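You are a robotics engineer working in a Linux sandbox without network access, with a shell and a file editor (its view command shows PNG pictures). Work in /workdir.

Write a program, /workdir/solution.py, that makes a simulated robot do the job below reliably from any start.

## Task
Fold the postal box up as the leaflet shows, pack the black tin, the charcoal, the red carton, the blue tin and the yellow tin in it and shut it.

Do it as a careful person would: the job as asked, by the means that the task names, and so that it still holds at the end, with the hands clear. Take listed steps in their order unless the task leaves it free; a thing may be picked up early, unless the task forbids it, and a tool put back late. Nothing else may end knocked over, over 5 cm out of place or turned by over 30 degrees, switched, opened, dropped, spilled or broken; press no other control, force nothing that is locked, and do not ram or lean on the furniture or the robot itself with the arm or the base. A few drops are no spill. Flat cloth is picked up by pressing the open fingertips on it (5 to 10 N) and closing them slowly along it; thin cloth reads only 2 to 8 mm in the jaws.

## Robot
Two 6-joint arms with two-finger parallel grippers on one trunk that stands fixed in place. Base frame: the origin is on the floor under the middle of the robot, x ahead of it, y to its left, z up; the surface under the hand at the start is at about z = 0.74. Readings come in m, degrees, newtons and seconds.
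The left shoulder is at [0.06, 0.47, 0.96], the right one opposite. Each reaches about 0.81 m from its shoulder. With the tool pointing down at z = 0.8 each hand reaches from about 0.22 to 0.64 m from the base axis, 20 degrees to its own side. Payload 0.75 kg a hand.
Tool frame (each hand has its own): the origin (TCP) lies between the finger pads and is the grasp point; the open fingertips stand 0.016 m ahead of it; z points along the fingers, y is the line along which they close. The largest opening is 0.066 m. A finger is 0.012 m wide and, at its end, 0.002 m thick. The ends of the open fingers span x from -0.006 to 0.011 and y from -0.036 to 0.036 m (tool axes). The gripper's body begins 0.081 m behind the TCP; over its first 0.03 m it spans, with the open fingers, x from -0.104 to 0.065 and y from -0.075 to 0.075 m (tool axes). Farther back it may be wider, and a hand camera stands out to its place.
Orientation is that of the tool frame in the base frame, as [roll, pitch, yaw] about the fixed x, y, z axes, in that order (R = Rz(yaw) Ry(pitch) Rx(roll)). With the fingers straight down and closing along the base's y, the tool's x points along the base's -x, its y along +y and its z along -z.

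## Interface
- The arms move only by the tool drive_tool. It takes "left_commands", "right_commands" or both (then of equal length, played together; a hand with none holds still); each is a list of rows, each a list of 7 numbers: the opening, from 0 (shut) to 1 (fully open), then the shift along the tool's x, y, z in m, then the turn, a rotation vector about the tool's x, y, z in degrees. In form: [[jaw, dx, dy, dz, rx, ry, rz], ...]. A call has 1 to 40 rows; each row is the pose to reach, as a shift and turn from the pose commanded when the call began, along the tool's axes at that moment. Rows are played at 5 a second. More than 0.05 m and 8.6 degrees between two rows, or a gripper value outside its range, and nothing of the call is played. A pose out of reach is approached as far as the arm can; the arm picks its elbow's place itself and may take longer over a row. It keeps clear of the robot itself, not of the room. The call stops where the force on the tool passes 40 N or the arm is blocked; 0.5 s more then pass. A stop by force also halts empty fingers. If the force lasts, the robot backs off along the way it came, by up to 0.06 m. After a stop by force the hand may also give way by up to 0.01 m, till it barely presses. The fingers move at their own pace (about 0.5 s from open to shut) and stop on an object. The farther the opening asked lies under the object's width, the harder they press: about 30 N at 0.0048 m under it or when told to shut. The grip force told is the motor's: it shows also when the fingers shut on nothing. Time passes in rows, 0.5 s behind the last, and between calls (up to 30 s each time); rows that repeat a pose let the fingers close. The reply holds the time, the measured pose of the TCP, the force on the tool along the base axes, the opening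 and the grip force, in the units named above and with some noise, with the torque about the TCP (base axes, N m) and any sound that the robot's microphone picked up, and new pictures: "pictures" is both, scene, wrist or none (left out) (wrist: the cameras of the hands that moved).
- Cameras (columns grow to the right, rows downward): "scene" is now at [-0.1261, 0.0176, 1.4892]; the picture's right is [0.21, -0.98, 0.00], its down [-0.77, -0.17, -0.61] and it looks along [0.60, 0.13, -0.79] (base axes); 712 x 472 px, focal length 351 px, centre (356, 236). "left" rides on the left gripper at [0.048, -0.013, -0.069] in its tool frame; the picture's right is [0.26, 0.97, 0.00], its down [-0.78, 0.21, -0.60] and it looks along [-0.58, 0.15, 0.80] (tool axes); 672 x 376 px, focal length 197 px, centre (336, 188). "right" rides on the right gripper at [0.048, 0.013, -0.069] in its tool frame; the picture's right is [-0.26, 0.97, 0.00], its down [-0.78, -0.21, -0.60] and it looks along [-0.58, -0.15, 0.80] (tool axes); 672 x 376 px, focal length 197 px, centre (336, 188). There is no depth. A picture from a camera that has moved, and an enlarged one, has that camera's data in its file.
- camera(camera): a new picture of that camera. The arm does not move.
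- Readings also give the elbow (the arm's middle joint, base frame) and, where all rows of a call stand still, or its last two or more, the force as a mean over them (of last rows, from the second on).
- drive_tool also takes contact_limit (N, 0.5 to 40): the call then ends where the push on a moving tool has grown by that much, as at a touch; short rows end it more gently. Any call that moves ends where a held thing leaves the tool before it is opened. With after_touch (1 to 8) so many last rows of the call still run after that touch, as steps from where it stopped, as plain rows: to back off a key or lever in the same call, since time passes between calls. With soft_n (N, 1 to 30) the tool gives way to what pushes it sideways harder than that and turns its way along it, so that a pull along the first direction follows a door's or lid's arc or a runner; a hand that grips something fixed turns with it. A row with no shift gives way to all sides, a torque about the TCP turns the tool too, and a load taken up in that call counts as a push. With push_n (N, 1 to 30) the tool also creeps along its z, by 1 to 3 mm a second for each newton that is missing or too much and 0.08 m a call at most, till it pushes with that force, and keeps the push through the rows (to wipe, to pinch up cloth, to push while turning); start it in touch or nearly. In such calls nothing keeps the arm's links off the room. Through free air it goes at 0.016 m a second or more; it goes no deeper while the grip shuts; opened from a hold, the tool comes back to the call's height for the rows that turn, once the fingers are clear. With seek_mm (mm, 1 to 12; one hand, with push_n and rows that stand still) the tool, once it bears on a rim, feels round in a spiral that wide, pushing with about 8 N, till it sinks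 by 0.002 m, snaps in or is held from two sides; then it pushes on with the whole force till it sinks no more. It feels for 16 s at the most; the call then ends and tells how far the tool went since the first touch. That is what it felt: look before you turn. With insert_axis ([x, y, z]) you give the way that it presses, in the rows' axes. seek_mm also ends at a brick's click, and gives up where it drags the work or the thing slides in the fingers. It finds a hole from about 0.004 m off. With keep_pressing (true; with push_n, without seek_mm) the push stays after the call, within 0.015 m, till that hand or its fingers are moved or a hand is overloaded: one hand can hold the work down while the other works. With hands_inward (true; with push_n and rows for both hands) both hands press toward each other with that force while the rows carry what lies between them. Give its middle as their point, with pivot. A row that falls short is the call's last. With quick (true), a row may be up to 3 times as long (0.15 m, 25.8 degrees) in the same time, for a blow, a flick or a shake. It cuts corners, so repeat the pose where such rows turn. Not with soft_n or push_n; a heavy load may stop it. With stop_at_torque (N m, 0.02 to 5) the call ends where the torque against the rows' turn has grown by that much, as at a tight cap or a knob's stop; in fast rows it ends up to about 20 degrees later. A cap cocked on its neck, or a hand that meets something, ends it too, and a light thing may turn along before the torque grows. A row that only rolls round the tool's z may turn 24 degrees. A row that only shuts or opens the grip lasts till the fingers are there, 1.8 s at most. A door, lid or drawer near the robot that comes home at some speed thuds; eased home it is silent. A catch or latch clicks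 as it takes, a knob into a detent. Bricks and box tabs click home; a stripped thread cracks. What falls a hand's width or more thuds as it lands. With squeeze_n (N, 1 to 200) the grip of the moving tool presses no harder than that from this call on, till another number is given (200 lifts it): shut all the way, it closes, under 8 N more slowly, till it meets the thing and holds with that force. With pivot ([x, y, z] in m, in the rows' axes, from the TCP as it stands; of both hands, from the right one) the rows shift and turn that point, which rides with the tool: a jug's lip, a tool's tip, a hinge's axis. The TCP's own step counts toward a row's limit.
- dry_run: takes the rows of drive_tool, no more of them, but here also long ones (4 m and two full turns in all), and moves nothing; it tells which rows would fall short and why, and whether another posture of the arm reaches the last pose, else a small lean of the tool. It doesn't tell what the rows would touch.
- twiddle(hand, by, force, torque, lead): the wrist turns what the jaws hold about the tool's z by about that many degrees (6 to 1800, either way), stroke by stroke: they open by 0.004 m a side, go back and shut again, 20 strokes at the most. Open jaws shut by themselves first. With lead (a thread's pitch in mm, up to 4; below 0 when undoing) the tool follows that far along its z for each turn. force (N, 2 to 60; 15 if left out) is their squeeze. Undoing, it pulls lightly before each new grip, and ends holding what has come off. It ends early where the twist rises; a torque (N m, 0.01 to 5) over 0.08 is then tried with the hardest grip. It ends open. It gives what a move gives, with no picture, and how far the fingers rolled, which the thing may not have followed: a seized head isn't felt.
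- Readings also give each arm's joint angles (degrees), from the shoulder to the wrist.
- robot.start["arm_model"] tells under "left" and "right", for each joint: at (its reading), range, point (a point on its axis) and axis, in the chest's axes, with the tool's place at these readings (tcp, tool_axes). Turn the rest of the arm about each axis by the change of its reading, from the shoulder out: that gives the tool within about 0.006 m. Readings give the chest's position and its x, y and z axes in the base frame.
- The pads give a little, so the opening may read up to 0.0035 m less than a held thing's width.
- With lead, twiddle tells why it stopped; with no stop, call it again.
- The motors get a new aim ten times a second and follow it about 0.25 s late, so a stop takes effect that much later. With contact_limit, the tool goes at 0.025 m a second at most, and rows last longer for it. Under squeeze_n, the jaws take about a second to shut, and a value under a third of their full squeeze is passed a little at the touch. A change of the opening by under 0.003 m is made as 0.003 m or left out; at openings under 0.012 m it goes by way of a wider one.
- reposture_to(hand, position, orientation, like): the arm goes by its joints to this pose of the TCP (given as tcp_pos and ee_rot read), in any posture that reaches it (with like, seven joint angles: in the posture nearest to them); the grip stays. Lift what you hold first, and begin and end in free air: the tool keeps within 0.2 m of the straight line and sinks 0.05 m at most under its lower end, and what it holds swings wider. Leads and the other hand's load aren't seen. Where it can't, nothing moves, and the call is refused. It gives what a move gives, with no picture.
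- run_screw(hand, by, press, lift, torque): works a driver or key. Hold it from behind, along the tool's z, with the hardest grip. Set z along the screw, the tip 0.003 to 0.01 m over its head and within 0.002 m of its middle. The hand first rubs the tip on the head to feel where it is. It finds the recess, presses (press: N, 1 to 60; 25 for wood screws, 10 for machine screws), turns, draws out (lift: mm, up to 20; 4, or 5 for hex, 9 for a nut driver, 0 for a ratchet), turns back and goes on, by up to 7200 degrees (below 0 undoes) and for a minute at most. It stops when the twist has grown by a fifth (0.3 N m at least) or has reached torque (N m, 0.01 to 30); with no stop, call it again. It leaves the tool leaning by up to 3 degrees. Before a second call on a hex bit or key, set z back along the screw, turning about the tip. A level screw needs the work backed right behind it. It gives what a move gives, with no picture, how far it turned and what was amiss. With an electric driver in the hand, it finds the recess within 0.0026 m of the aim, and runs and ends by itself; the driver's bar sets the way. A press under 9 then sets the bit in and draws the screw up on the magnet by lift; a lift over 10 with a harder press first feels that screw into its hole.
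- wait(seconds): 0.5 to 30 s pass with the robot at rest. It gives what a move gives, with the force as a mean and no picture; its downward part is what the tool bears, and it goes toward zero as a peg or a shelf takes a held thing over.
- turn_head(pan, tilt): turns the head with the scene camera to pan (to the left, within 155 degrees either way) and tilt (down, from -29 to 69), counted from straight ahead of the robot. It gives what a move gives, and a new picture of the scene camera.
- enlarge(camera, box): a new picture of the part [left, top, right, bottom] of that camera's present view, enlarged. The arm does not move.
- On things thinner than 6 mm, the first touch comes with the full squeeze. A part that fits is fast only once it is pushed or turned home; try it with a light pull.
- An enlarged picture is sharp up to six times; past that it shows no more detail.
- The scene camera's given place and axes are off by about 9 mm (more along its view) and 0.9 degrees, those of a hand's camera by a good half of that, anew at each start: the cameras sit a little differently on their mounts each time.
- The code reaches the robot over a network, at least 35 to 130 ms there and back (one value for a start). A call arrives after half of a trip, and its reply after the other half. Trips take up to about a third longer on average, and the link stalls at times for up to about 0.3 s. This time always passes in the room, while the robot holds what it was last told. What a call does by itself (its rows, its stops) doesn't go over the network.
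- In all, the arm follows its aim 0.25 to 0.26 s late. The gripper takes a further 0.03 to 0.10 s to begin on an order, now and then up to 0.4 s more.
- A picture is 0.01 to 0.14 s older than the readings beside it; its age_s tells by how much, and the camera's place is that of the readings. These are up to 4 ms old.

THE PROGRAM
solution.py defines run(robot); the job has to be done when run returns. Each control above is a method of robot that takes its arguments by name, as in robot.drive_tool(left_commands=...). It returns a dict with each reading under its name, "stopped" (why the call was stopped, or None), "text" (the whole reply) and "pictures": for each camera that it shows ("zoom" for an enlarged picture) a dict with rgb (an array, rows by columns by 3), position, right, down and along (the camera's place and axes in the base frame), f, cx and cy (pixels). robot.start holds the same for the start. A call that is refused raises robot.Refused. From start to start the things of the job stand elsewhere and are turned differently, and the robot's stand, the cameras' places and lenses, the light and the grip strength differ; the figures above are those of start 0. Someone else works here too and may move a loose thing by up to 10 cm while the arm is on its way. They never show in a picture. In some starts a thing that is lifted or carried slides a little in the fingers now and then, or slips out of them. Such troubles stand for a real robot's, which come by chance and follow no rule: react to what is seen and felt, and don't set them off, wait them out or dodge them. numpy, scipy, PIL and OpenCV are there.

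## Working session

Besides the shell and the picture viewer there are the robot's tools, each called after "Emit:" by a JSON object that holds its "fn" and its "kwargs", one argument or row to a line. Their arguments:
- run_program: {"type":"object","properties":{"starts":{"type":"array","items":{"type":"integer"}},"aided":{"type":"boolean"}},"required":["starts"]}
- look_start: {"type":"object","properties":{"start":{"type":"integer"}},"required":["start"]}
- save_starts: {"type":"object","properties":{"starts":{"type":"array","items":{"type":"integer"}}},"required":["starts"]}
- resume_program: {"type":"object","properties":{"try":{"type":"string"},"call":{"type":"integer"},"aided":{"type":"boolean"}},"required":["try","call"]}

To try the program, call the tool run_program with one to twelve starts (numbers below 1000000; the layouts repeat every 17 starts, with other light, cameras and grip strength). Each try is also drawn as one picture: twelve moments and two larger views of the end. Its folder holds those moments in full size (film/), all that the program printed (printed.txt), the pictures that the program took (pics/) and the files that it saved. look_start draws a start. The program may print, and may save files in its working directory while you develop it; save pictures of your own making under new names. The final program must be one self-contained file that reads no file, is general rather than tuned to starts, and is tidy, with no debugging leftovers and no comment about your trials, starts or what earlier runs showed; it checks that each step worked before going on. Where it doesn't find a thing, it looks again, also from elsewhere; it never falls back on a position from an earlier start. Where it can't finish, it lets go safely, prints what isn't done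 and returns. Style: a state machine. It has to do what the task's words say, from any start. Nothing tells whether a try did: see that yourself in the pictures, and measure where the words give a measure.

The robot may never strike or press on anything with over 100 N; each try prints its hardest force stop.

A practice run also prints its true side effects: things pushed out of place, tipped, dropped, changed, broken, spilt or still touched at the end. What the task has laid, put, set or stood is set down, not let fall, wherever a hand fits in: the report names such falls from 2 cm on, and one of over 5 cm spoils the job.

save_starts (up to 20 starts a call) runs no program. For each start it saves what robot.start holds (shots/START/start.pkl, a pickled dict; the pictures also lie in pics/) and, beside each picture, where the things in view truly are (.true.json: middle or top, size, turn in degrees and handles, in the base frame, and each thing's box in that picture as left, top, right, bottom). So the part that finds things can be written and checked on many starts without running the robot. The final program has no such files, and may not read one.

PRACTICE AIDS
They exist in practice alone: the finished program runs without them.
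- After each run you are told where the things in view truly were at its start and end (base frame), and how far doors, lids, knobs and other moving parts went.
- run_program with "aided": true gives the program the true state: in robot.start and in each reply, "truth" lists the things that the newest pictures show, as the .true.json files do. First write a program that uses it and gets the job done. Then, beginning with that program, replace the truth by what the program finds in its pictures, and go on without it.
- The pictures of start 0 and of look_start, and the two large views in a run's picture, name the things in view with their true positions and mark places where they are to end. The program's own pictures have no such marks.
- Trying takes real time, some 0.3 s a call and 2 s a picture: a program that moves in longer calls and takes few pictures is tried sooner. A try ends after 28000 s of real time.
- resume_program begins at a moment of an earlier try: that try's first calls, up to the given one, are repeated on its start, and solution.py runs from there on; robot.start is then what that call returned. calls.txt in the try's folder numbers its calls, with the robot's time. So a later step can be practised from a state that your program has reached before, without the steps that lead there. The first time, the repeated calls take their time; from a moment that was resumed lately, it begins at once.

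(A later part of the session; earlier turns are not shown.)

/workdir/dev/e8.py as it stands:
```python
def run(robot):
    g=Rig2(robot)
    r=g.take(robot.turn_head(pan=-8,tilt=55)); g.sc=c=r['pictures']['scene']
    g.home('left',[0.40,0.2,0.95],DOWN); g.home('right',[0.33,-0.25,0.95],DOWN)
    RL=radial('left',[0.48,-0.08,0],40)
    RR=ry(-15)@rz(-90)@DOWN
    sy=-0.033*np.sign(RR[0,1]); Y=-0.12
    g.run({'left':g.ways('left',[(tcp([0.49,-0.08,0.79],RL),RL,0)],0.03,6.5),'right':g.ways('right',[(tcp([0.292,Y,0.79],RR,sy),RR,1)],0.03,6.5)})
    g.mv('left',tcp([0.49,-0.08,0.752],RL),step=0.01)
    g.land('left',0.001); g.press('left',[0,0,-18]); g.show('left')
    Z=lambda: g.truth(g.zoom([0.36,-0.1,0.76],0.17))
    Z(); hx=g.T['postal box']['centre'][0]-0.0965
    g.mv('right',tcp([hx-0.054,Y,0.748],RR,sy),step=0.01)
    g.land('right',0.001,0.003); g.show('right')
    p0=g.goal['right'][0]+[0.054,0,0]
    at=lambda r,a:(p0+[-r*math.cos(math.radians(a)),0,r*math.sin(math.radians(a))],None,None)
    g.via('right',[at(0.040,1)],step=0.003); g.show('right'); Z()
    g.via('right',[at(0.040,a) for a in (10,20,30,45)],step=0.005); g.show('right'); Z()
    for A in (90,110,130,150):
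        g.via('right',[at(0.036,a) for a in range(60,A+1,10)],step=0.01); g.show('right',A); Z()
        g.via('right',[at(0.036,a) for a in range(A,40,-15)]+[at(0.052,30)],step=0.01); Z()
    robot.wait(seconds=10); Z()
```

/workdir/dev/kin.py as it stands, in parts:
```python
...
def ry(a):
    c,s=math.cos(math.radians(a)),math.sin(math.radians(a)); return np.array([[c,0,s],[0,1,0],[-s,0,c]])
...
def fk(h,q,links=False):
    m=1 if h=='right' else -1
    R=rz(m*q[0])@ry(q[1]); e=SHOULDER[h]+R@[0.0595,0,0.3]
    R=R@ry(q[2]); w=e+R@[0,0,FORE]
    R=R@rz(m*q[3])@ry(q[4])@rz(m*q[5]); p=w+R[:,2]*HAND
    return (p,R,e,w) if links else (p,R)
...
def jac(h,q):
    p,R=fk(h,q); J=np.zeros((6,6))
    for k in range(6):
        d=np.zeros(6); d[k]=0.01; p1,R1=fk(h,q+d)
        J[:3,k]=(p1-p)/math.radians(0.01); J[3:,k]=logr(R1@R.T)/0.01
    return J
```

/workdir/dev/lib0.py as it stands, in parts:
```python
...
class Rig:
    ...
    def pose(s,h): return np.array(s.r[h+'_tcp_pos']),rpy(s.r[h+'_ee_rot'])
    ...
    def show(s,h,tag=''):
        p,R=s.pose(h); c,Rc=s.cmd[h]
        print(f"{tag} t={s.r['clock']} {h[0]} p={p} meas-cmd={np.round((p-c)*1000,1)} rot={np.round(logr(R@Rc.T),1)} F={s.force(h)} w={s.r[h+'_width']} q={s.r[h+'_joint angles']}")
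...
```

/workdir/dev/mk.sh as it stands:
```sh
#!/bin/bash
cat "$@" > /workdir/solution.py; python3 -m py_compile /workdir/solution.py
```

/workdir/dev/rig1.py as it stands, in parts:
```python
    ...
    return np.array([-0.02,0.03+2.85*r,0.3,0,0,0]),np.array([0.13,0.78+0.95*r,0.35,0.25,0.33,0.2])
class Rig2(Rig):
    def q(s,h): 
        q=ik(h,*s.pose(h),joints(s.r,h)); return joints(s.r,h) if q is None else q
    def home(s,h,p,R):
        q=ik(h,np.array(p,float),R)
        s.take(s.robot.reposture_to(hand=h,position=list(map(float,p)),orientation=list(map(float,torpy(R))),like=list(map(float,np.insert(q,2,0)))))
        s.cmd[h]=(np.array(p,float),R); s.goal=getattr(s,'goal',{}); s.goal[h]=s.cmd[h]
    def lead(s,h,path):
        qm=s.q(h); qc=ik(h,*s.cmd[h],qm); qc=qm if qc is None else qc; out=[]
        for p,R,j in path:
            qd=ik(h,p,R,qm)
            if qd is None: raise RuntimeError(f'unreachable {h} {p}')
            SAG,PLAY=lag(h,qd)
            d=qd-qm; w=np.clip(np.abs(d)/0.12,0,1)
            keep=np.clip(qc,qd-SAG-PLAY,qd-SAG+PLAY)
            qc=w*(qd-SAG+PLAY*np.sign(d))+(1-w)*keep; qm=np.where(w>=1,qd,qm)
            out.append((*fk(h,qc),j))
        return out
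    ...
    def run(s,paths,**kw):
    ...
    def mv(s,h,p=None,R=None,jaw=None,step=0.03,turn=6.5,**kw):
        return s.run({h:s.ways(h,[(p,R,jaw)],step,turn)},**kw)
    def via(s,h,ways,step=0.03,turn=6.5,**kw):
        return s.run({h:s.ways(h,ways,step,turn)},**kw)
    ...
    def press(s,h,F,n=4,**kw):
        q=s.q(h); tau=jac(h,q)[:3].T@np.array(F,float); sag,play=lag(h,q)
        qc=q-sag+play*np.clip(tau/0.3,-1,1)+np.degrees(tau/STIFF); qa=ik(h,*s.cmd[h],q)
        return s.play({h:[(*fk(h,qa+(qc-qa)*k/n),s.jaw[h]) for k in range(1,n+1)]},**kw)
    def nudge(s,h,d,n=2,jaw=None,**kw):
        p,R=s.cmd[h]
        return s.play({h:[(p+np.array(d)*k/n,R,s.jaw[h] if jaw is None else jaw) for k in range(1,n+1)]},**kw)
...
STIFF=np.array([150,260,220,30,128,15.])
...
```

Emit:
{"fn": "run_program", "kwargs": {
  "starts": [2],
  "aided": true
}}

```text
start 2: the program ran to its end; ended at 52 s after 36 calls; force stops 0; side effects: post box is still touched; picture: runs/013_start2/film.png
truly, at the start (base frame, m): postal box middle [0.443, -0.089, 0.741], turned -180.0 degrees; black tin middle [0.576, 0.196, 0.758], turned -84.0 degrees; postal box inside top [0.443, -0.091, 0.743], turned -180.0 degrees; charcoal middle [0.501, 0.197, 0.758], turned -91.0 degrees; red carton middle [0.436, 0.198, 0.757], turned -98.0 degrees; blue tin middle [0.371, 0.235, 0.758], turned -91.0 degrees; yellow tin middle [0.34, 0.165, 0.758], turned -91.0 degrees; picture ledge middle [0.505, 0.322, 0.748], turned 0.0 degrees; order board middle [0.456, 0.198, 0.744], turned -91.0 degrees; top rail middle [0.35, 0.4, 0.746], turned -90.0 degrees; easel upright middle [0.506, 0.413, 0.749], turned -90.0 degrees; easel foot middle [0.5, 0.47, 0.766],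 turned -90.0 degrees; postal box right side middle [0.323, -0.09, 0.741], turned to 0.0 degrees (shut 90.0, open 0.0); postal box right front ear middle [0.322, 0.017, 0.741], turned to -0.0 degrees (shut 90.0, open 0.0); postal box inner wall middle [0.442, 0.071, 0.741], turned to 0.0 degrees (shut 90.0, open 0.0); postal box right back ear middle [0.324, -0.195, 0.741], turned to 0.0 degrees (shut 90.0, open 0.0)
truly, at the end (base frame, m): postal box middle [0.445, -0.087, 0.741], turned -179.0 degrees; black tin middle [0.576, 0.196, 0.758], turned -84.0 degrees; postal box inside top [0.445, -0.089, 0.743], turned -179.0 degrees; charcoal middle [0.501, 0.197, 0.758], turned -91.0 degrees; red carton middle [0.436, 0.198, 0.757], turned -98.0 degrees; blue tin middle [0.371, 0.235, 0.758], turned -91.0 degrees; yellow tin middle [0.34, 0.165, 0.758], turned -91.0 degrees; postal box right side middle [0.325, -0.089, 0.742], turned to 0.0 degrees (shut 90.0, open 0.0); postal box left side middle [0.566, -0.085, 0.742], turned to 0.1 degrees (shut 90.0, open 0.0); postal box right back ear middle [0.327, -0.195, 0.742], turned to 0.0 degrees (shut 90.0, open 0.0); postal box front wall middle [0.443, 0.019, 0.741], turned to 0.0 degrees (shut 90.0, open 0.0); postal box left front ear middle [0.564, 0.023, 0.742], turned to 0.1 degrees (shut 90.0, open 0.0); postal box wall top middle [0.443, 0.046, 0.742], turned to -0.0 degrees (shut 90.0, open 0.0); postal box back wall middle [0.447, -0.193, 0.741], turned to 0.0 degrees (shut 90.0, open 0.0); postal box left back ear middle [0.568, -0.19, 0.742], turned to 0.1 degrees (shut 90.0, open 0.0); postal box inner wall middle [0.442, 0.073, 0.742], turned to -0.0 degrees (shut 90.0, open 0.0)
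truly, parts that move: postal box right side turns from 90 (shut) to 0 (open) degrees: 0 at the start, 0 to 0.1 on the way, 0 at the end; postal box right front ear turns from 90 (shut) to 0 (open) degrees: -0 at the start, -0 to -0 on the way, 0 at the end; postal box inner wall turns from 90 (shut) to 0 (open) degrees: 0 at the start, 0 to 0 on the way, -0 at the end; postal box right back ear turns from 90 (shut) to 0 (open) degrees: 0 at the start, 0 to 0 on the way, 0 at the end; postal box wall top turns from 90 (shut) to 0 (open) degrees: -0 at the start, -0 to -0 on the way, -0 at the end; postal box front wall turns from 90 (shut) to 0 (open) degrees: -0 at the start, -0 to -0 on the way, 0 at the end; postal box right lid wing turns from 90 (shut) to 0 (open) degrees: 0 at the start, 0 to 0 on the way, 0 at the end; postal box lid turns from 90 (shut) to 0 (open) degrees: 0 at the start, 0 to 0 on the way, 0 at the end
 t=12.5 l p=[ 0.4847 -0.0743  0.7606] err=[ 0.1  0.1 -0.5] rot=[-0.  -0.1 -0. ] F=[ 15.6 -18.9  17.9] w=0.0
   truth: box [0.444, -0.09, 0.741] yaw -180.0 tilt 0
 t=18.2 r p=[ 0.3216 -0.123   0.7635] err=[0. 0. 0.] rot=[0. 0. 0.] F=[-2.1 -1.7 18. ] w=0.066
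 t=19.8 r p=[ 0.3231 -0.1221  0.7633] err=[-12.5   0.9  -0.9] rot=[-0.8  1.1  0.8] F=[-18.6 -12.8  11.8] w=0.066
   truth: box [0.443, -0.089, 0.741] yaw -180.0 tilt 0
 t=22.4 r p=[ 0.3464 -0.1234  0.7913] err=[-0.9 -0.4 -0.5] rot=[-0.1  0.4 -0.3] F=[-0.5  0.2 -6.3] w=0.066
   truth: box [0.446, -0.088, 0.741] yaw -179.0 tilt 0
90 t=24.1 r p=[ 0.3732 -0.1238  0.7988] err=[-2.4 -0.8 -0.7] rot=[-0.2  0.2 -0.1] F=[-6.2 -7.2  2.2] w=0.066
   truth: box [0.446, -0.088, 0.741] yaw -179.0 tilt 0
   truth: box [0.446, -0.088, 0.741] yaw -179.0 tilt 0
110 t=28.3 r p=[ 0.3857 -0.1239  0.7963] err=[-2.2 -0.9 -1. ] rot=[-0.   0.1  0. ] F=[-6.6 -8.2  2.3] w=0.066
   truth: box [0.446, -0.087, 0.741] yaw -179.0 tilt 0
   truth: box [0.446, -0.087, 0.741] yaw -179.0 tilt 0
130 t=33.3 r p=[ 0.3968 -0.123   0.7913] err=[-1.9  0.   0.2] rot=[-0.3  0.2 -0.1] F=[-5.5 -6.3  4. ] w=0.066
   truth: box [0.446, -0.087, 0.741] yaw -179.0 tilt 0
   truth: box [0.446, -0.087, 0.741] yaw -179.0 tilt 0
150 t=38.9 r p=[ 0.4054 -0.1237  0.7797] err=[-1.4 -0.7 -1.8] rot=[0.2 0.3 0. ] F=[-7.7 -6.8  4.2] w=0.066
   truth: box [0.446, -0.087, 0.741] yaw -179.0 tilt 0
   truth: box [0.445, -0.087, 0.741] yaw -179.0 tilt 0
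   truth: box [0.445, -0.087, 0.741] yaw -179.0 tilt 0
```

```bash
cd /workdir; python3 - <<'EOF'
s=open('dev/e8.py').read()
s=s.replace("ry(-15)","ry(-10)")
a=s.index("    p0=g.goal"); b=s.index("    for A in")
s=s[:a]+"""    g.nudge('right',[0,0,0.009]); 
    g.nudge('right',[0,0,0],n=2,jaw=0.7); g.show('right'); Z()
    p0=g.goal['right'][0]+[0.054-0.010,0,0]
    at=lambda r,a:(p0+[-r*math.cos(math.radians(a)),0,r*math.sin(math.radians(a))],None,None)
    g.via('right',[at(0.040,0)],step=0.003); g.show('right'); Z()
    g.via('right',[at(0.040,a) for a in (10,20)],step=0.005); g.show('right'); Z()
    g.via('right',[at(0.040,a) for a in (30,45)],step=0.005); g.show('right'); Z()
"""+s[b:]
open('dev/e8.py','w').write(s)
EOF
dev/mk.sh dev/lib0.py dev/kin.py dev/rig1.py dev/e8.py
```

```text
(no output)
```

Emit:
{"fn": "run_program", "kwargs": {
  "starts": [2],
  "aided": true
}}

```text
start 2: the program ran to its end; ended at 55 s after 41 calls; force stops 0; side effects: post box is still touched; picture: runs/014_start2/film.png
truly, at the start (base frame, m): postal box middle [0.443, -0.089, 0.741], turned -180.0 degrees; black tin middle [0.576, 0.196, 0.758], turned -84.0 degrees; postal box inside top [0.443, -0.091, 0.743], turned -180.0 degrees; charcoal middle [0.501, 0.197, 0.758], turned -91.0 degrees; red carton middle [0.436, 0.198, 0.757], turned -98.0 degrees; blue tin middle [0.371, 0.235, 0.758], turned -91.0 degrees; yellow tin middle [0.34, 0.165, 0.758], turned -91.0 degrees; picture ledge middle [0.505, 0.322, 0.748], turned 0.0 degrees; order board middle [0.456, 0.198, 0.744], turned -91.0 degrees; top rail middle [0.35, 0.4, 0.746], turned -90.0 degrees; easel upright middle [0.506, 0.413, 0.749], turned -90.0 degrees; easel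 foot middle [0.5, 0.47, 0.766], turned -90.0 degrees; postal box right side middle [0.323, -0.09, 0.741], turned to 0.0 degrees (shut 90.0, open 0.0); postal box right front ear middle [0.322, 0.017, 0.741], turned to -0.0 degrees (shut 90.0, open 0.0); postal box inner wall middle [0.442, 0.071, 0.741], turned to 0.0 degrees (shut 90.0, open 0.0); postal box right back ear middle [0.324, -0.195, 0.741], turned to 0.0 degrees (shut 90.0, open 0.0)
truly, at the end (base frame, m): postal box middle [0.445, -0.087, 0.741], turned -179.0 degrees; black tin middle [0.576, 0.196, 0.758], turned -84.0 degrees; postal box inside top [0.445, -0.089, 0.743], turned -179.0 degrees; charcoal middle [0.501, 0.197, 0.758], turned -91.0 degrees; red carton middle [0.436, 0.198, 0.757], turned -98.0 degrees; blue tin middle [0.371, 0.235, 0.758], turned -91.0 degrees; yellow tin middle [0.34, 0.165, 0.758], turned -91.0 degrees; postal box right side middle [0.324, -0.089, 0.741], turned to 0.0 degrees (shut 90.0, open 0.0); postal box right back ear middle [0.326, -0.194, 0.742], turned to 0.2 degrees (shut 90.0, open 0.0); postal box left side middle [0.565, -0.085, 0.742], turned to 0.1 degrees (shut 90.0, open 0.0); postal box front wall middle [0.443, 0.019, 0.742], turned to 0.3 degrees (shut 90.0, open 0.0); postal box left front ear middle [0.563, 0.022, 0.742], turned to 0.0 degrees (shut 90.0, open 0.0); postal box wall top middle [0.443, 0.046, 0.742], turned to -0.0 degrees (shut 90.0, open 0.0); postal box back wall middle [0.446, -0.193, 0.742], turned to 0.1 degrees (shut 90.0, open 0.0); postal box left back ear middle [0.567, -0.19, 0.742], turned to 0.1 degrees (shut 90.0, open 0.0); postal box inner wall middle [0.442, 0.073, 0.742], turned to -0.0 degrees (shut 90.0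, open 0.0)
truly, parts that move: postal box right side turns from 90 (shut) to 0 (open) degrees: 0 at the start, 0 to 10 on the way, 0 at the end; postal box right front ear turns from 90 (shut) to 0 (open) degrees: -0 at the start, -0 to -0 on the way, 0 at the end; postal box inner wall turns from 90 (shut) to 0 (open) degrees: 0 at the start, 0 to 0 on the way, -0 at the end; postal box right back ear turns from 90 (shut) to 0 (open) degrees: 0 at the start, 0 to 0.2 on the way, 0.2 at the end; postal box wall top turns from 90 (shut) to 0 (open) degrees: -0 at the start, -0 to -0 on the way, -0 at the end; postal box front wall turns from 90 (shut) to 0 (open) degrees: -0 at the start, -0 to 0.3 on the way, 0.3 at the end; postal box right lid wing turns from 90 (shut) to 0 (open) degrees: 0 at the start, 0 to 0 on the way, 0 at the end; postal box lid turns from 90 (shut) to 0 (open) degrees: 0 at the start, 0 to 0 on the way, 0 at the end
 t=12.4 l p=[ 0.4844 -0.0737  0.7607] err=[-0.2  0.3 -0.5] rot=[ 0.  -0.1  0.2] F=[ 11.9 -14.4  16.9] w=0.0
   truth: box [0.444, -0.09, 0.741] yaw -180.0 tilt 0
 t=18.1 r p=[ 0.324  -0.1226  0.7611] err=[0. 0. 0.] rot=[0. 0. 0.] F=[-1.3 -0.3 17.6] w=0.066
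 t=20.3 r p=[ 0.3182 -0.1229  0.7598] err=[-5.8 -0.3 -1.3] rot=[-0.3  0.3 -0.6] F=[-3.5  2.4  3.8] w=0.0468
   truth: box [0.445, -0.088, 0.741] yaw -179.0 tilt 0
 t=21.4 r p=[ 0.3192 -0.1221  0.7592] err=[-8.8  0.5 -1.9] rot=[-0.8  0.9  0.7] F=[-16.4 -14.3   9.6] w=0.0476
   truth: box [0.445, -0.088, 0.741] yaw -179.0 tilt 0
 t=22.9 r p=[ 0.3196 -0.1221  0.7674] err=[-10.8   0.5  -7.4] rot=[-0.9  1.2  0.1] F=[-7.7  0.  -8.8] w=0.0471
   truth: box [0.445, -0.088, 0.741] yaw -179.0 tilt 0, right side=10.0
 t=24.6 r p=[ 0.3388 -0.1226  0.7884] err=[-0.9  0.  -1. ] rot=[-0.2  0.4 -0. ] F=[-0.1 -0.1 -6.7] w=0.046
   truth: box [0.445, -0.088, 0.741] yaw -179.0 tilt 0
90 t=26.3 r p=[ 0.3661 -0.1233  0.7961] err=[-1.9 -0.7 -1. ] rot=[-0.1  0.1 -0. ] F=[-6.  -7.   1.6] w=0.046
   truth: box [0.445, -0.088, 0.741] yaw -179.0 tilt 0
   truth: box [0.445, -0.088, 0.741] yaw -179.0 tilt 0
110 t=30.6 r p=[ 0.3782 -0.1223  0.794 ] err=[-2.1  0.3 -0.9] rot=[-0.2  0.4 -0.1] F=[-6.5 -7.1  2.1] w=0.046
   truth: box [0.445, -0.087, 0.741] yaw -179.0 tilt 0
   truth: box [0.445, -0.087, 0.741] yaw -179.0 tilt 0
130 t=35.6 r p=[ 0.3896 -0.1222  0.7877] err=[-1.5  0.4 -1. ] rot=[-0.1  0.1 -0. ] F=[-6.6 -7.7  2.1] w=0.046
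   truth: box [0.445, -0.087, 0.741] yaw -179.0 tilt 0
   truth: box [0.445, -0.087, 0.741] yaw -179.0 tilt 0
150 t=41.2 r p=[ 0.3974 -0.1224  0.7793] err=[-1.8  0.2  0.2] rot=[0.2 0.2 0. ] F=[-7.1 -6.1  3.3] w=0.046
   truth: box [0.445, -0.087, 0.741] yaw -179.0 tilt 0
   truth: box [0.445, -0.087, 0.741] yaw -179.0 tilt 0
   truth: box [0.445, -0.087, 0.741] yaw -179.0 tilt 0
```

```bash
cd /workdir; python3 - <<'EOF'
s=open('dev/e8.py').read()
a=s.index("    g.via('right',[at(0.040,0)]"); b=s.index("    for A in")
s=s[:a]+"""    q=p0+[-0.040,0,0]
    for dx,dz in ((0,0),(0,0.008),(0.001,0.014),(0.003,0.019),(0.005,0.023),(0.008,0.027),(0.012,0.031),(0.017,0.034),(0.023,0.036)):
        g.mv('right',q+[dx+0.002,0,dz],step=0.003); g.show('right'); Z()
"""+s[b:]
s=s.replace("for A in (90,110,130,150):","for A in (90,120,150):\n        if g.T['postal box right side']['now']<3: return")
open('dev/e8.py','w').write(s)
EOF
dev/mk.sh dev/lib0.py dev/kin.py dev/rig1.py dev/e8.py
```

```text
(no output)
```

Emit:
{"fn": "run_program", "kwargs": {
  "starts": [2],
  "aided": true
}}

```text
start 2: the program ran to its end; ended at 31 s after 35 calls; force stops 0; side effects: post box is still touched; picture: runs/015_start2/film.png
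truly, at the start (base frame, m): postal box middle [0.443, -0.089, 0.741], turned -180.0 degrees; black tin middle [0.576, 0.196, 0.758], turned -84.0 degrees; postal box inside top [0.443, -0.091, 0.743], turned -180.0 degrees; charcoal middle [0.501, 0.197, 0.758], turned -91.0 degrees; red carton middle [0.436, 0.198, 0.757], turned -98.0 degrees; blue tin middle [0.371, 0.235, 0.758], turned -91.0 degrees; yellow tin middle [0.34, 0.165, 0.758], turned -91.0 degrees; picture ledge middle [0.505, 0.322, 0.748], turned 0.0 degrees; order board middle [0.456, 0.198, 0.744], turned -91.0 degrees; top rail middle [0.35, 0.4, 0.746], turned -90.0 degrees; easel upright middle [0.506, 0.413, 0.749], turned -90.0 degrees; easel foot middle [0.5, 0.47, 0.766], turned -90.0 degrees; postal box right side middle [0.323, -0.09, 0.741], turned to 0.0 degrees (shut 90.0, open 0.0); postal box right front ear middle [0.322, 0.017, 0.741], turned to -0.0 degrees (shut 90.0, open 0.0); postal box inner wall middle [0.442, 0.071, 0.741], turned to 0.0 degrees (shut 90.0, open 0.0); postal box right back ear middle [0.324, -0.195, 0.741], turned to 0.0 degrees (shut 90.0, open 0.0)
truly, at the end (base frame, m): postal box middle [0.445, -0.087, 0.741], turned -179.0 degrees; black tin middle [0.576, 0.196, 0.758], turned -84.0 degrees; postal box inside top [0.445, -0.089, 0.743], turned -179.0 degrees; charcoal middle [0.501, 0.197, 0.758], turned -91.0 degrees; red carton middle [0.436, 0.198, 0.757], turned -98.0 degrees; blue tin middle [0.371, 0.235, 0.758], turned -91.0 degrees; yellow tin middle [0.34, 0.165, 0.758], turned -91.0 degrees; postal box right side middle [0.325, -0.09, 0.741], turned to 0.0 degrees (shut 90.0, open 0.0); postal box left side middle [0.566,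 -0.085, 0.742], turned to 0.1 degrees (shut 90.0, open 0.0); postal box right back ear middle [0.327, -0.195, 0.742], turned to 0.3 degrees (shut 90.0, open 0.0); postal box front wall middle [0.444, 0.018, 0.742], turned to 0.1 degrees (shut 90.0, open 0.0); postal box left front ear middle [0.564, 0.022, 0.742], turned to 0.1 degrees (shut 90.0, open 0.0); postal box wall top middle [0.443, 0.046, 0.742], turned to -0.0 degrees (shut 90.0, open 0.0); postal box back wall middle [0.447, -0.193, 0.741], turned to 0.1 degrees (shut 90.0, open 0.0); postal box left back ear middle [0.568, -0.19, 0.742], turned to 0.4 degrees (shut 90.0, open 0.0); postal box inner wall middle [0.443, 0.073, 0.742], turned to -0.0 degrees (shut 90.0, open 0.0)
truly, parts that move: postal box right side turns from 90 (shut) to 0 (open) degrees: 0 at the start, 0 to 9.3 on the way, 0 at the end; postal box right front ear turns from 90 (shut) to 0 (open) degrees: -0 at the start, -0 to -0 on the way, 0 at the end; postal box inner wall turns from 90 (shut) to 0 (open) degrees: 0 at the start, 0 to 0 on the way, -0 at the end; postal box right back ear turns from 90 (shut) to 0 (open) degrees: 0 at the start, 0 to 0.3 on the way, 0.3 at the end; postal box wall top turns from 90 (shut) to 0 (open) degrees: -0 at the start, -0 to -0 on the way, -0 at the end; postal box front wall turns from 90 (shut) to 0 (open) degrees: -0 at the start, -0 to 0.1 on the way, 0.1 at the end; postal box right lid wing turns from 90 (shut) to 0 (open) degrees: 0 at the start, 0 to 0 on the way, 0 at the end; postal box lid turns from 90 (shut) to 0 (open) degrees: 0 at the start, 0 to 0 on the way, 0 at the end
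 t=12.4 l p=[ 0.4845 -0.074   0.7608] err=[ 0.   0.1 -0.5] rot=[-0.1 -0.  -0.2] F=[ 15.  -17.8  17. ] w=0.0
   truth: box [0.444, -0.09, 0.741] yaw -180.0 tilt 0
 t=18.1 r p=[ 0.324  -0.1229  0.7611] err=[0. 0. 0.] rot=[0. 0. 0.] F=[-2.1  0.1 16. ] w=0.066
 t=20.4 r p=[ 0.3181 -0.1232  0.7595] err=[-5.9 -0.3 -1.6] rot=[-0.3  0.5 -0.6] F=[-3.1  2.1  2.3] w=0.0465
   truth: box [0.445, -0.088, 0.741] yaw -179.0 tilt 0
 t=21.6 r p=[ 0.3193 -0.1226  0.7592] err=[-10.7   0.3  -1.9] rot=[-0.7  1.1  0.6] F=[-16.3 -13.1  10.3] w=0.0473
   truth: box [0.445, -0.088, 0.741] yaw -179.0 tilt 0
 t=22.9 r p=[ 0.3191 -0.1226  0.7623] err=[-10.9   0.3  -6.8] rot=[-0.9  1.5  0.5] F=[-9.  -0.7 -8. ] w=0.0471
   truth: box [0.445, -0.088, 0.741] yaw -179.0 tilt 0, right side=3.5
 t=24.2 r p=[ 0.3199 -0.1226  0.7671] err=[-11.1   0.3  -8. ] rot=[-0.9  1.4  0.5] F=[-9.1 -1.  -8.8] w=0.0473
   truth: box [0.446, -0.088, 0.741] yaw -179.0 tilt 0, right side=9.3
 t=25.3 r p=[ 0.3304 -0.1235  0.778 ] err=[-2.6 -0.6 -2.1] rot=[-0.5  0.5 -0. ] F=[ 0.  -1.  -5.3] w=0.0458
   truth: box [0.446, -0.088, 0.741] yaw -179.0 tilt 0
 t=26.4 r p=[ 0.3345 -0.1224  0.7841] err=[-0.5  0.5  0. ] rot=[-0.1 -0.  -0.1] F=[ 0.2  0.8 -6.2] w=0.0458
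   truth: box [0.446, -0.088, 0.741] yaw -179.0 tilt 0
 t=27.5 r p=[ 0.3374 -0.1229  0.7875] err=[-0.6  0.  -0.6] rot=[-0.2 -0.  -0. ] F=[-1.5 -0.7 -7.1] w=0.0458
   truth: box [0.446, -0.087, 0.741] yaw -179.0 tilt 0
 t=28.6 r p=[ 0.341  -0.1236  0.7914] err=[-1.  -0.7 -0.7] rot=[-0.2 -0.  -0. ] F=[-1.  -0.4 -5.8] w=0.0458
   truth: box [0.446, -0.087, 0.741] yaw -179.0 tilt 0
 t=29.7 r p=[ 0.345  -0.1239  0.7938] err=[-2.  -1.  -1.3] rot=[-0.1  0.1 -0. ] F=[-1.7 -2.8 -2.7] w=0.0458
   truth: box [0.445, -0.087, 0.741] yaw -179.0 tilt 0
 t=31.1 r p=[ 0.3523 -0.1232  0.796 ] err=[-0.7 -0.3 -1.1] rot=[-0.1  0.4 -0. ] F=[-6.9 -6.9  1.9] w=0.0458
   truth: box [0.445, -0.087, 0.741] yaw -179.0 tilt 0
```

```bash
cd /workdir
python3 - <<'EOF'
s=open('dev/rig1.py').read()
s=s.replace("        for p,R,j in path:\n","        qc=qc-s.ff.get(h,0)\n        for p,R,j,*F in path:\n")
s=s.replace("            out.append((*fk(h,qc),j))","            s.ff[h]=np.degrees(jac(h,qd)[:3].T@F[0]/STIFF) if F else 0\n            out.append((*fk(h,qc+s.ff[h]),j))")
s=s.replace("class Rig2(Rig):","class Rig2(Rig):\n    ff={}")
open('dev/rig1.py','w').write(s)
s=open('dev/e8.py').read()
a=s.index("    q=p0+[-0.040"); b=s.index("    for A in")
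s=s[:a]+"""    q=g.pose('right')[0]+[0.048,0,0]; p0=q
    def arc(a,N=20,T=3):
        c,s=math.cos(math.radians(a)),math.sin(math.radians(a))
        return (q+[-0.048*c,0,0.048*s],RR,0.7,np.array([N*c+T*s,0,-N*s+T*c]))
    g.run({'right':[arc(0,n,0) for n in (7,14,20)]}); g.show('right'); Z()
    for a in (6,12,18,24,32,40,50):
        g.run({'right':[arc(a-3),arc(a)]}); g.show('right',a); Z()
    g.run({'right':[arc(50,n,0) for n in (10,0)]}); g.mv('right',q+[-0.065,0,0.045]); Z()
    g.mv('right',q+[-0.06,0,0.006]); g.mv('right',q+[-0.036,0,0.01]); Z()
"""+s[b:]
s=s.replace("[0,0,-18]","[0,0,-24]")
open('dev/e8.py','w').write(s)
EOF
dev/mk.sh dev/lib0.py dev/kin.py dev/rig1.py dev/e8.py
```

```text
(no output)
```

Emit:
{"fn": "run_program", "kwargs": {
  "starts": [2],
  "aided": true
}}

```text
start 2: the program ran to its end; ended at 34 s after 39 calls; force stops 1, the hardest at 40 N; side effects: post box is still touched; picture: runs/016_start2/film.png
truly, at the start (base frame, m): postal box middle [0.443, -0.089, 0.741], turned -180.0 degrees; black tin middle [0.576, 0.196, 0.758], turned -84.0 degrees; postal box inside top [0.443, -0.091, 0.743], turned -180.0 degrees; charcoal middle [0.501, 0.197, 0.758], turned -91.0 degrees; red carton middle [0.436, 0.198, 0.757], turned -98.0 degrees; blue tin middle [0.371, 0.235, 0.758], turned -91.0 degrees; yellow tin middle [0.34, 0.165, 0.758], turned -91.0 degrees; picture ledge middle [0.505, 0.322, 0.748], turned 0.0 degrees; order board middle [0.456, 0.198, 0.744], turned -91.0 degrees; top rail middle [0.35, 0.4, 0.746], turned -90.0 degrees; easel upright middle [0.506, 0.413, 0.749], turned -90.0 degrees; easel foot middle [0.5, 0.47, 0.766], turned -90.0 degrees; postal box right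 side middle [0.323, -0.09, 0.741], turned to 0.0 degrees (shut 90.0, open 0.0); postal box right front ear middle [0.322, 0.017, 0.741], turned to -0.0 degrees (shut 90.0, open 0.0); postal box inner wall middle [0.442, 0.071, 0.741], turned to 0.0 degrees (shut 90.0, open 0.0); postal box right back ear middle [0.324, -0.195, 0.741], turned to 0.0 degrees (shut 90.0, open 0.0)
truly, at the end (base frame, m): postal box middle [0.454, -0.086, 0.742], turned -177.0 degrees; black tin middle [0.576, 0.196, 0.758], turned -84.0 degrees; postal box inside top [0.454, -0.088, 0.743], turned -177.0 degrees; charcoal middle [0.501, 0.197, 0.758], turned -91.0 degrees; red carton middle [0.436, 0.198, 0.757], turned -98.0 degrees; blue tin middle [0.371, 0.235, 0.758], turned -91.0 degrees; yellow tin middle [0.34, 0.165, 0.758], turned -91.0 degrees; postal box right side middle [0.333, -0.093, 0.742], turned to -0.0 degrees (shut 90.0, open 0.0); postal box right back ear middle [0.34, -0.198, 0.742], turned to 0.4 degrees (shut 90.0, open 0.0); postal box left side middle [0.574, -0.08, 0.742], turned to 0.5 degrees (shut 90.0, open 0.0); postal box front wall middle [0.448, 0.019, 0.742], turned to 0.1 degrees (shut 90.0, open 0.0); postal box wall top middle [0.446, 0.047, 0.742], turned to -0.1 degrees (shut 90.0, open 0.0); postal box left front ear middle [0.568, 0.028, 0.742], turned to 0.2 degrees (shut 90.0, open 0.0); postal box back wall middle [0.46, -0.192, 0.742], turned to 0.0 degrees (shut 90.0, open 0.0); postal box right front ear middle [0.327, 0.014, 0.742], turned to 0.1 degrees (shut 90.0, open 0.0); postal box inner wall middle [0.445, 0.073, 0.742], turned to -0.0 degrees (shut 90.0, open 0.0)
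truly, parts that move: postal box right side turns from 90 (shut) to 0 (open) degrees: 0 at the start, 0 to 0.1 on the way, -0 at the end; postal box right front ear turns from 90 (shut) to 0 (open) degrees: -0 at the start, -0 to 0.1 on the way, 0.1 at the end; postal box inner wall turns from 90 (shut) to 0 (open) degrees: 0 at the start, 0 to 0 on the way, -0 at the end; postal box right back ear turns from 90 (shut) to 0 (open) degrees: 0 at the start, 0 to 0.4 on the way, 0.4 at the end; postal box wall top turns from 90 (shut) to 0 (open) degrees: -0 at the start, -0.1 to -0 on the way, -0.1 at the end; postal box front wall turns from 90 (shut) to 0 (open) degrees: -0 at the start, -0 to 0.1 on the way, 0.1 at the end; postal box right lid wing turns from 90 (shut) to 0 (open) degrees: 0 at the start, 0 to 0 on the way, 0 at the end; postal box lid turns from 90 (shut) to 0 (open) degrees: 0 at the start, 0 to 0 on the way, 0 at the end
 t=12.4 l p=[ 0.4844 -0.0733  0.7607] err=[-0.2  0.7 -0.4] rot=[-0.   0.2  0.1] F=[ 19.1 -24.5  22.4] w=0.0
   truth: box [0.443, -0.089, 0.741] yaw -180.0 tilt 0
 t=18.1 r p=[ 0.3232 -0.1227  0.7611] err=[0. 0. 0.] rot=[0. 0. 0.] F=[-0.5  1.1 16.5] w=0.066
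 t=20.4 r p=[ 0.3172 -0.1228  0.7599] err=[-6.  -0.1 -1.2] rot=[-0.3  0.8 -0. ] F=[-5.  0.  2.] w=0.0473
   truth: box [0.444, -0.088, 0.741] yaw -179.0 tilt 0
   TEXT stops so far: 1, the hardest at 40 N
   STOP stopped in row 3 (left hand): the force on the tool passed its limit at 40 N (the readings
 t=21.9 r p=[ 0.3226 -0.1229  0.7604] err=[0. 0. 0.] rot=[0. 0. 0.] F=[ 0.1 -0.8 -0.6] w=0.0468
   truth: box [0.452, -0.086, 0.741] yaw -177.0 tilt 0
   TEXT stops so far: 1, the hardest at 40 N
6 t=23.0 r p=[ 0.3534 -0.1309  0.7746] err=[35.9 -8.1  9.7] rot=[-1.  -0.3  1.1] F=[-5.  -5.4  0.3] w=0.0468
   truth: box [0.454, -0.086, 0.742] yaw -177.0 tilt 0
   TEXT stops so far: 1, the hardest at 40 N
12 t=24.3 r p=[ 0.3549 -0.1308  0.7774] err=[36.7 -8.   7.5] rot=[-1.3 -0.   0.7] F=[ 0.2 -0.2 -1.2] w=0.0468
   truth: box [0.454, -0.086, 0.742] yaw -177.0 tilt 0
   TEXT stops so far: 1, the hardest at 40 N
18 t=25.4 r p=[ 0.3556 -0.1312  0.7775] err=[36.1 -8.4  2.8] rot=[-1.3 -0.1  0.8] F=[ 0.1  0.8 -3.1] w=0.0468
   truth: box [0.454, -0.086, 0.742] yaw -177.0 tilt 0
   TEXT stops so far: 1, the hardest at 40 N
24 t=26.5 r p=[ 0.3548 -0.1356  0.7778] err=[ 33.5 -12.8  -1.6] rot=[-2.3  0.7  0.9] F=[-2.6 -2.7 -4. ] w=0.0468
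   truth: box [0.454, -0.086, 0.742] yaw -177.0 tilt 0
   TEXT stops so far: 1, the hardest at 40 N
32 t=27.6 r p=[ 0.3554 -0.1367  0.7796] err=[ 30.9 -13.9  -5.7] rot=[-2.8  1.   0.6] F=[-2.7 -2.2 -5.1] w=0.0468
   truth: box [0.454, -0.086, 0.742] yaw -177.0 tilt 0
   TEXT stops so far: 1, the hardest at 40 N
40 t=28.7 r p=[ 0.3556 -0.1396  0.7799] err=[ 27.2 -16.8 -10.9] rot=[-3.   1.8  0.6] F=[-1.9 -2.2 -5. ] w=0.0468
   truth: box [0.454, -0.086, 0.742] yaw -177.0 tilt 0
   TEXT stops so far: 1, the hardest at 40 N
50 t=29.8 r p=[ 0.358  -0.1394  0.7839] err=[ 23.7 -16.6 -12.8] rot=[-3.4  2.   0.3] F=[-2.8 -1.8 -4.5] w=0.0468
   truth: box [0.454, -0.086, 0.742] yaw -177.0 tilt 0
   TEXT stops so far: 1, the hardest at 40 N
   TEXT stops so far: 1, the hardest at 40 N
   truth: box [0.454, -0.086, 0.742] yaw -177.0 tilt 0
   TEXT stops so far: 1, the hardest at 40 N
   TEXT stops so far: 1, the hardest at 40 N
   truth: box [0.454, -0.086, 0.742] yaw -177.0 tilt 0
```

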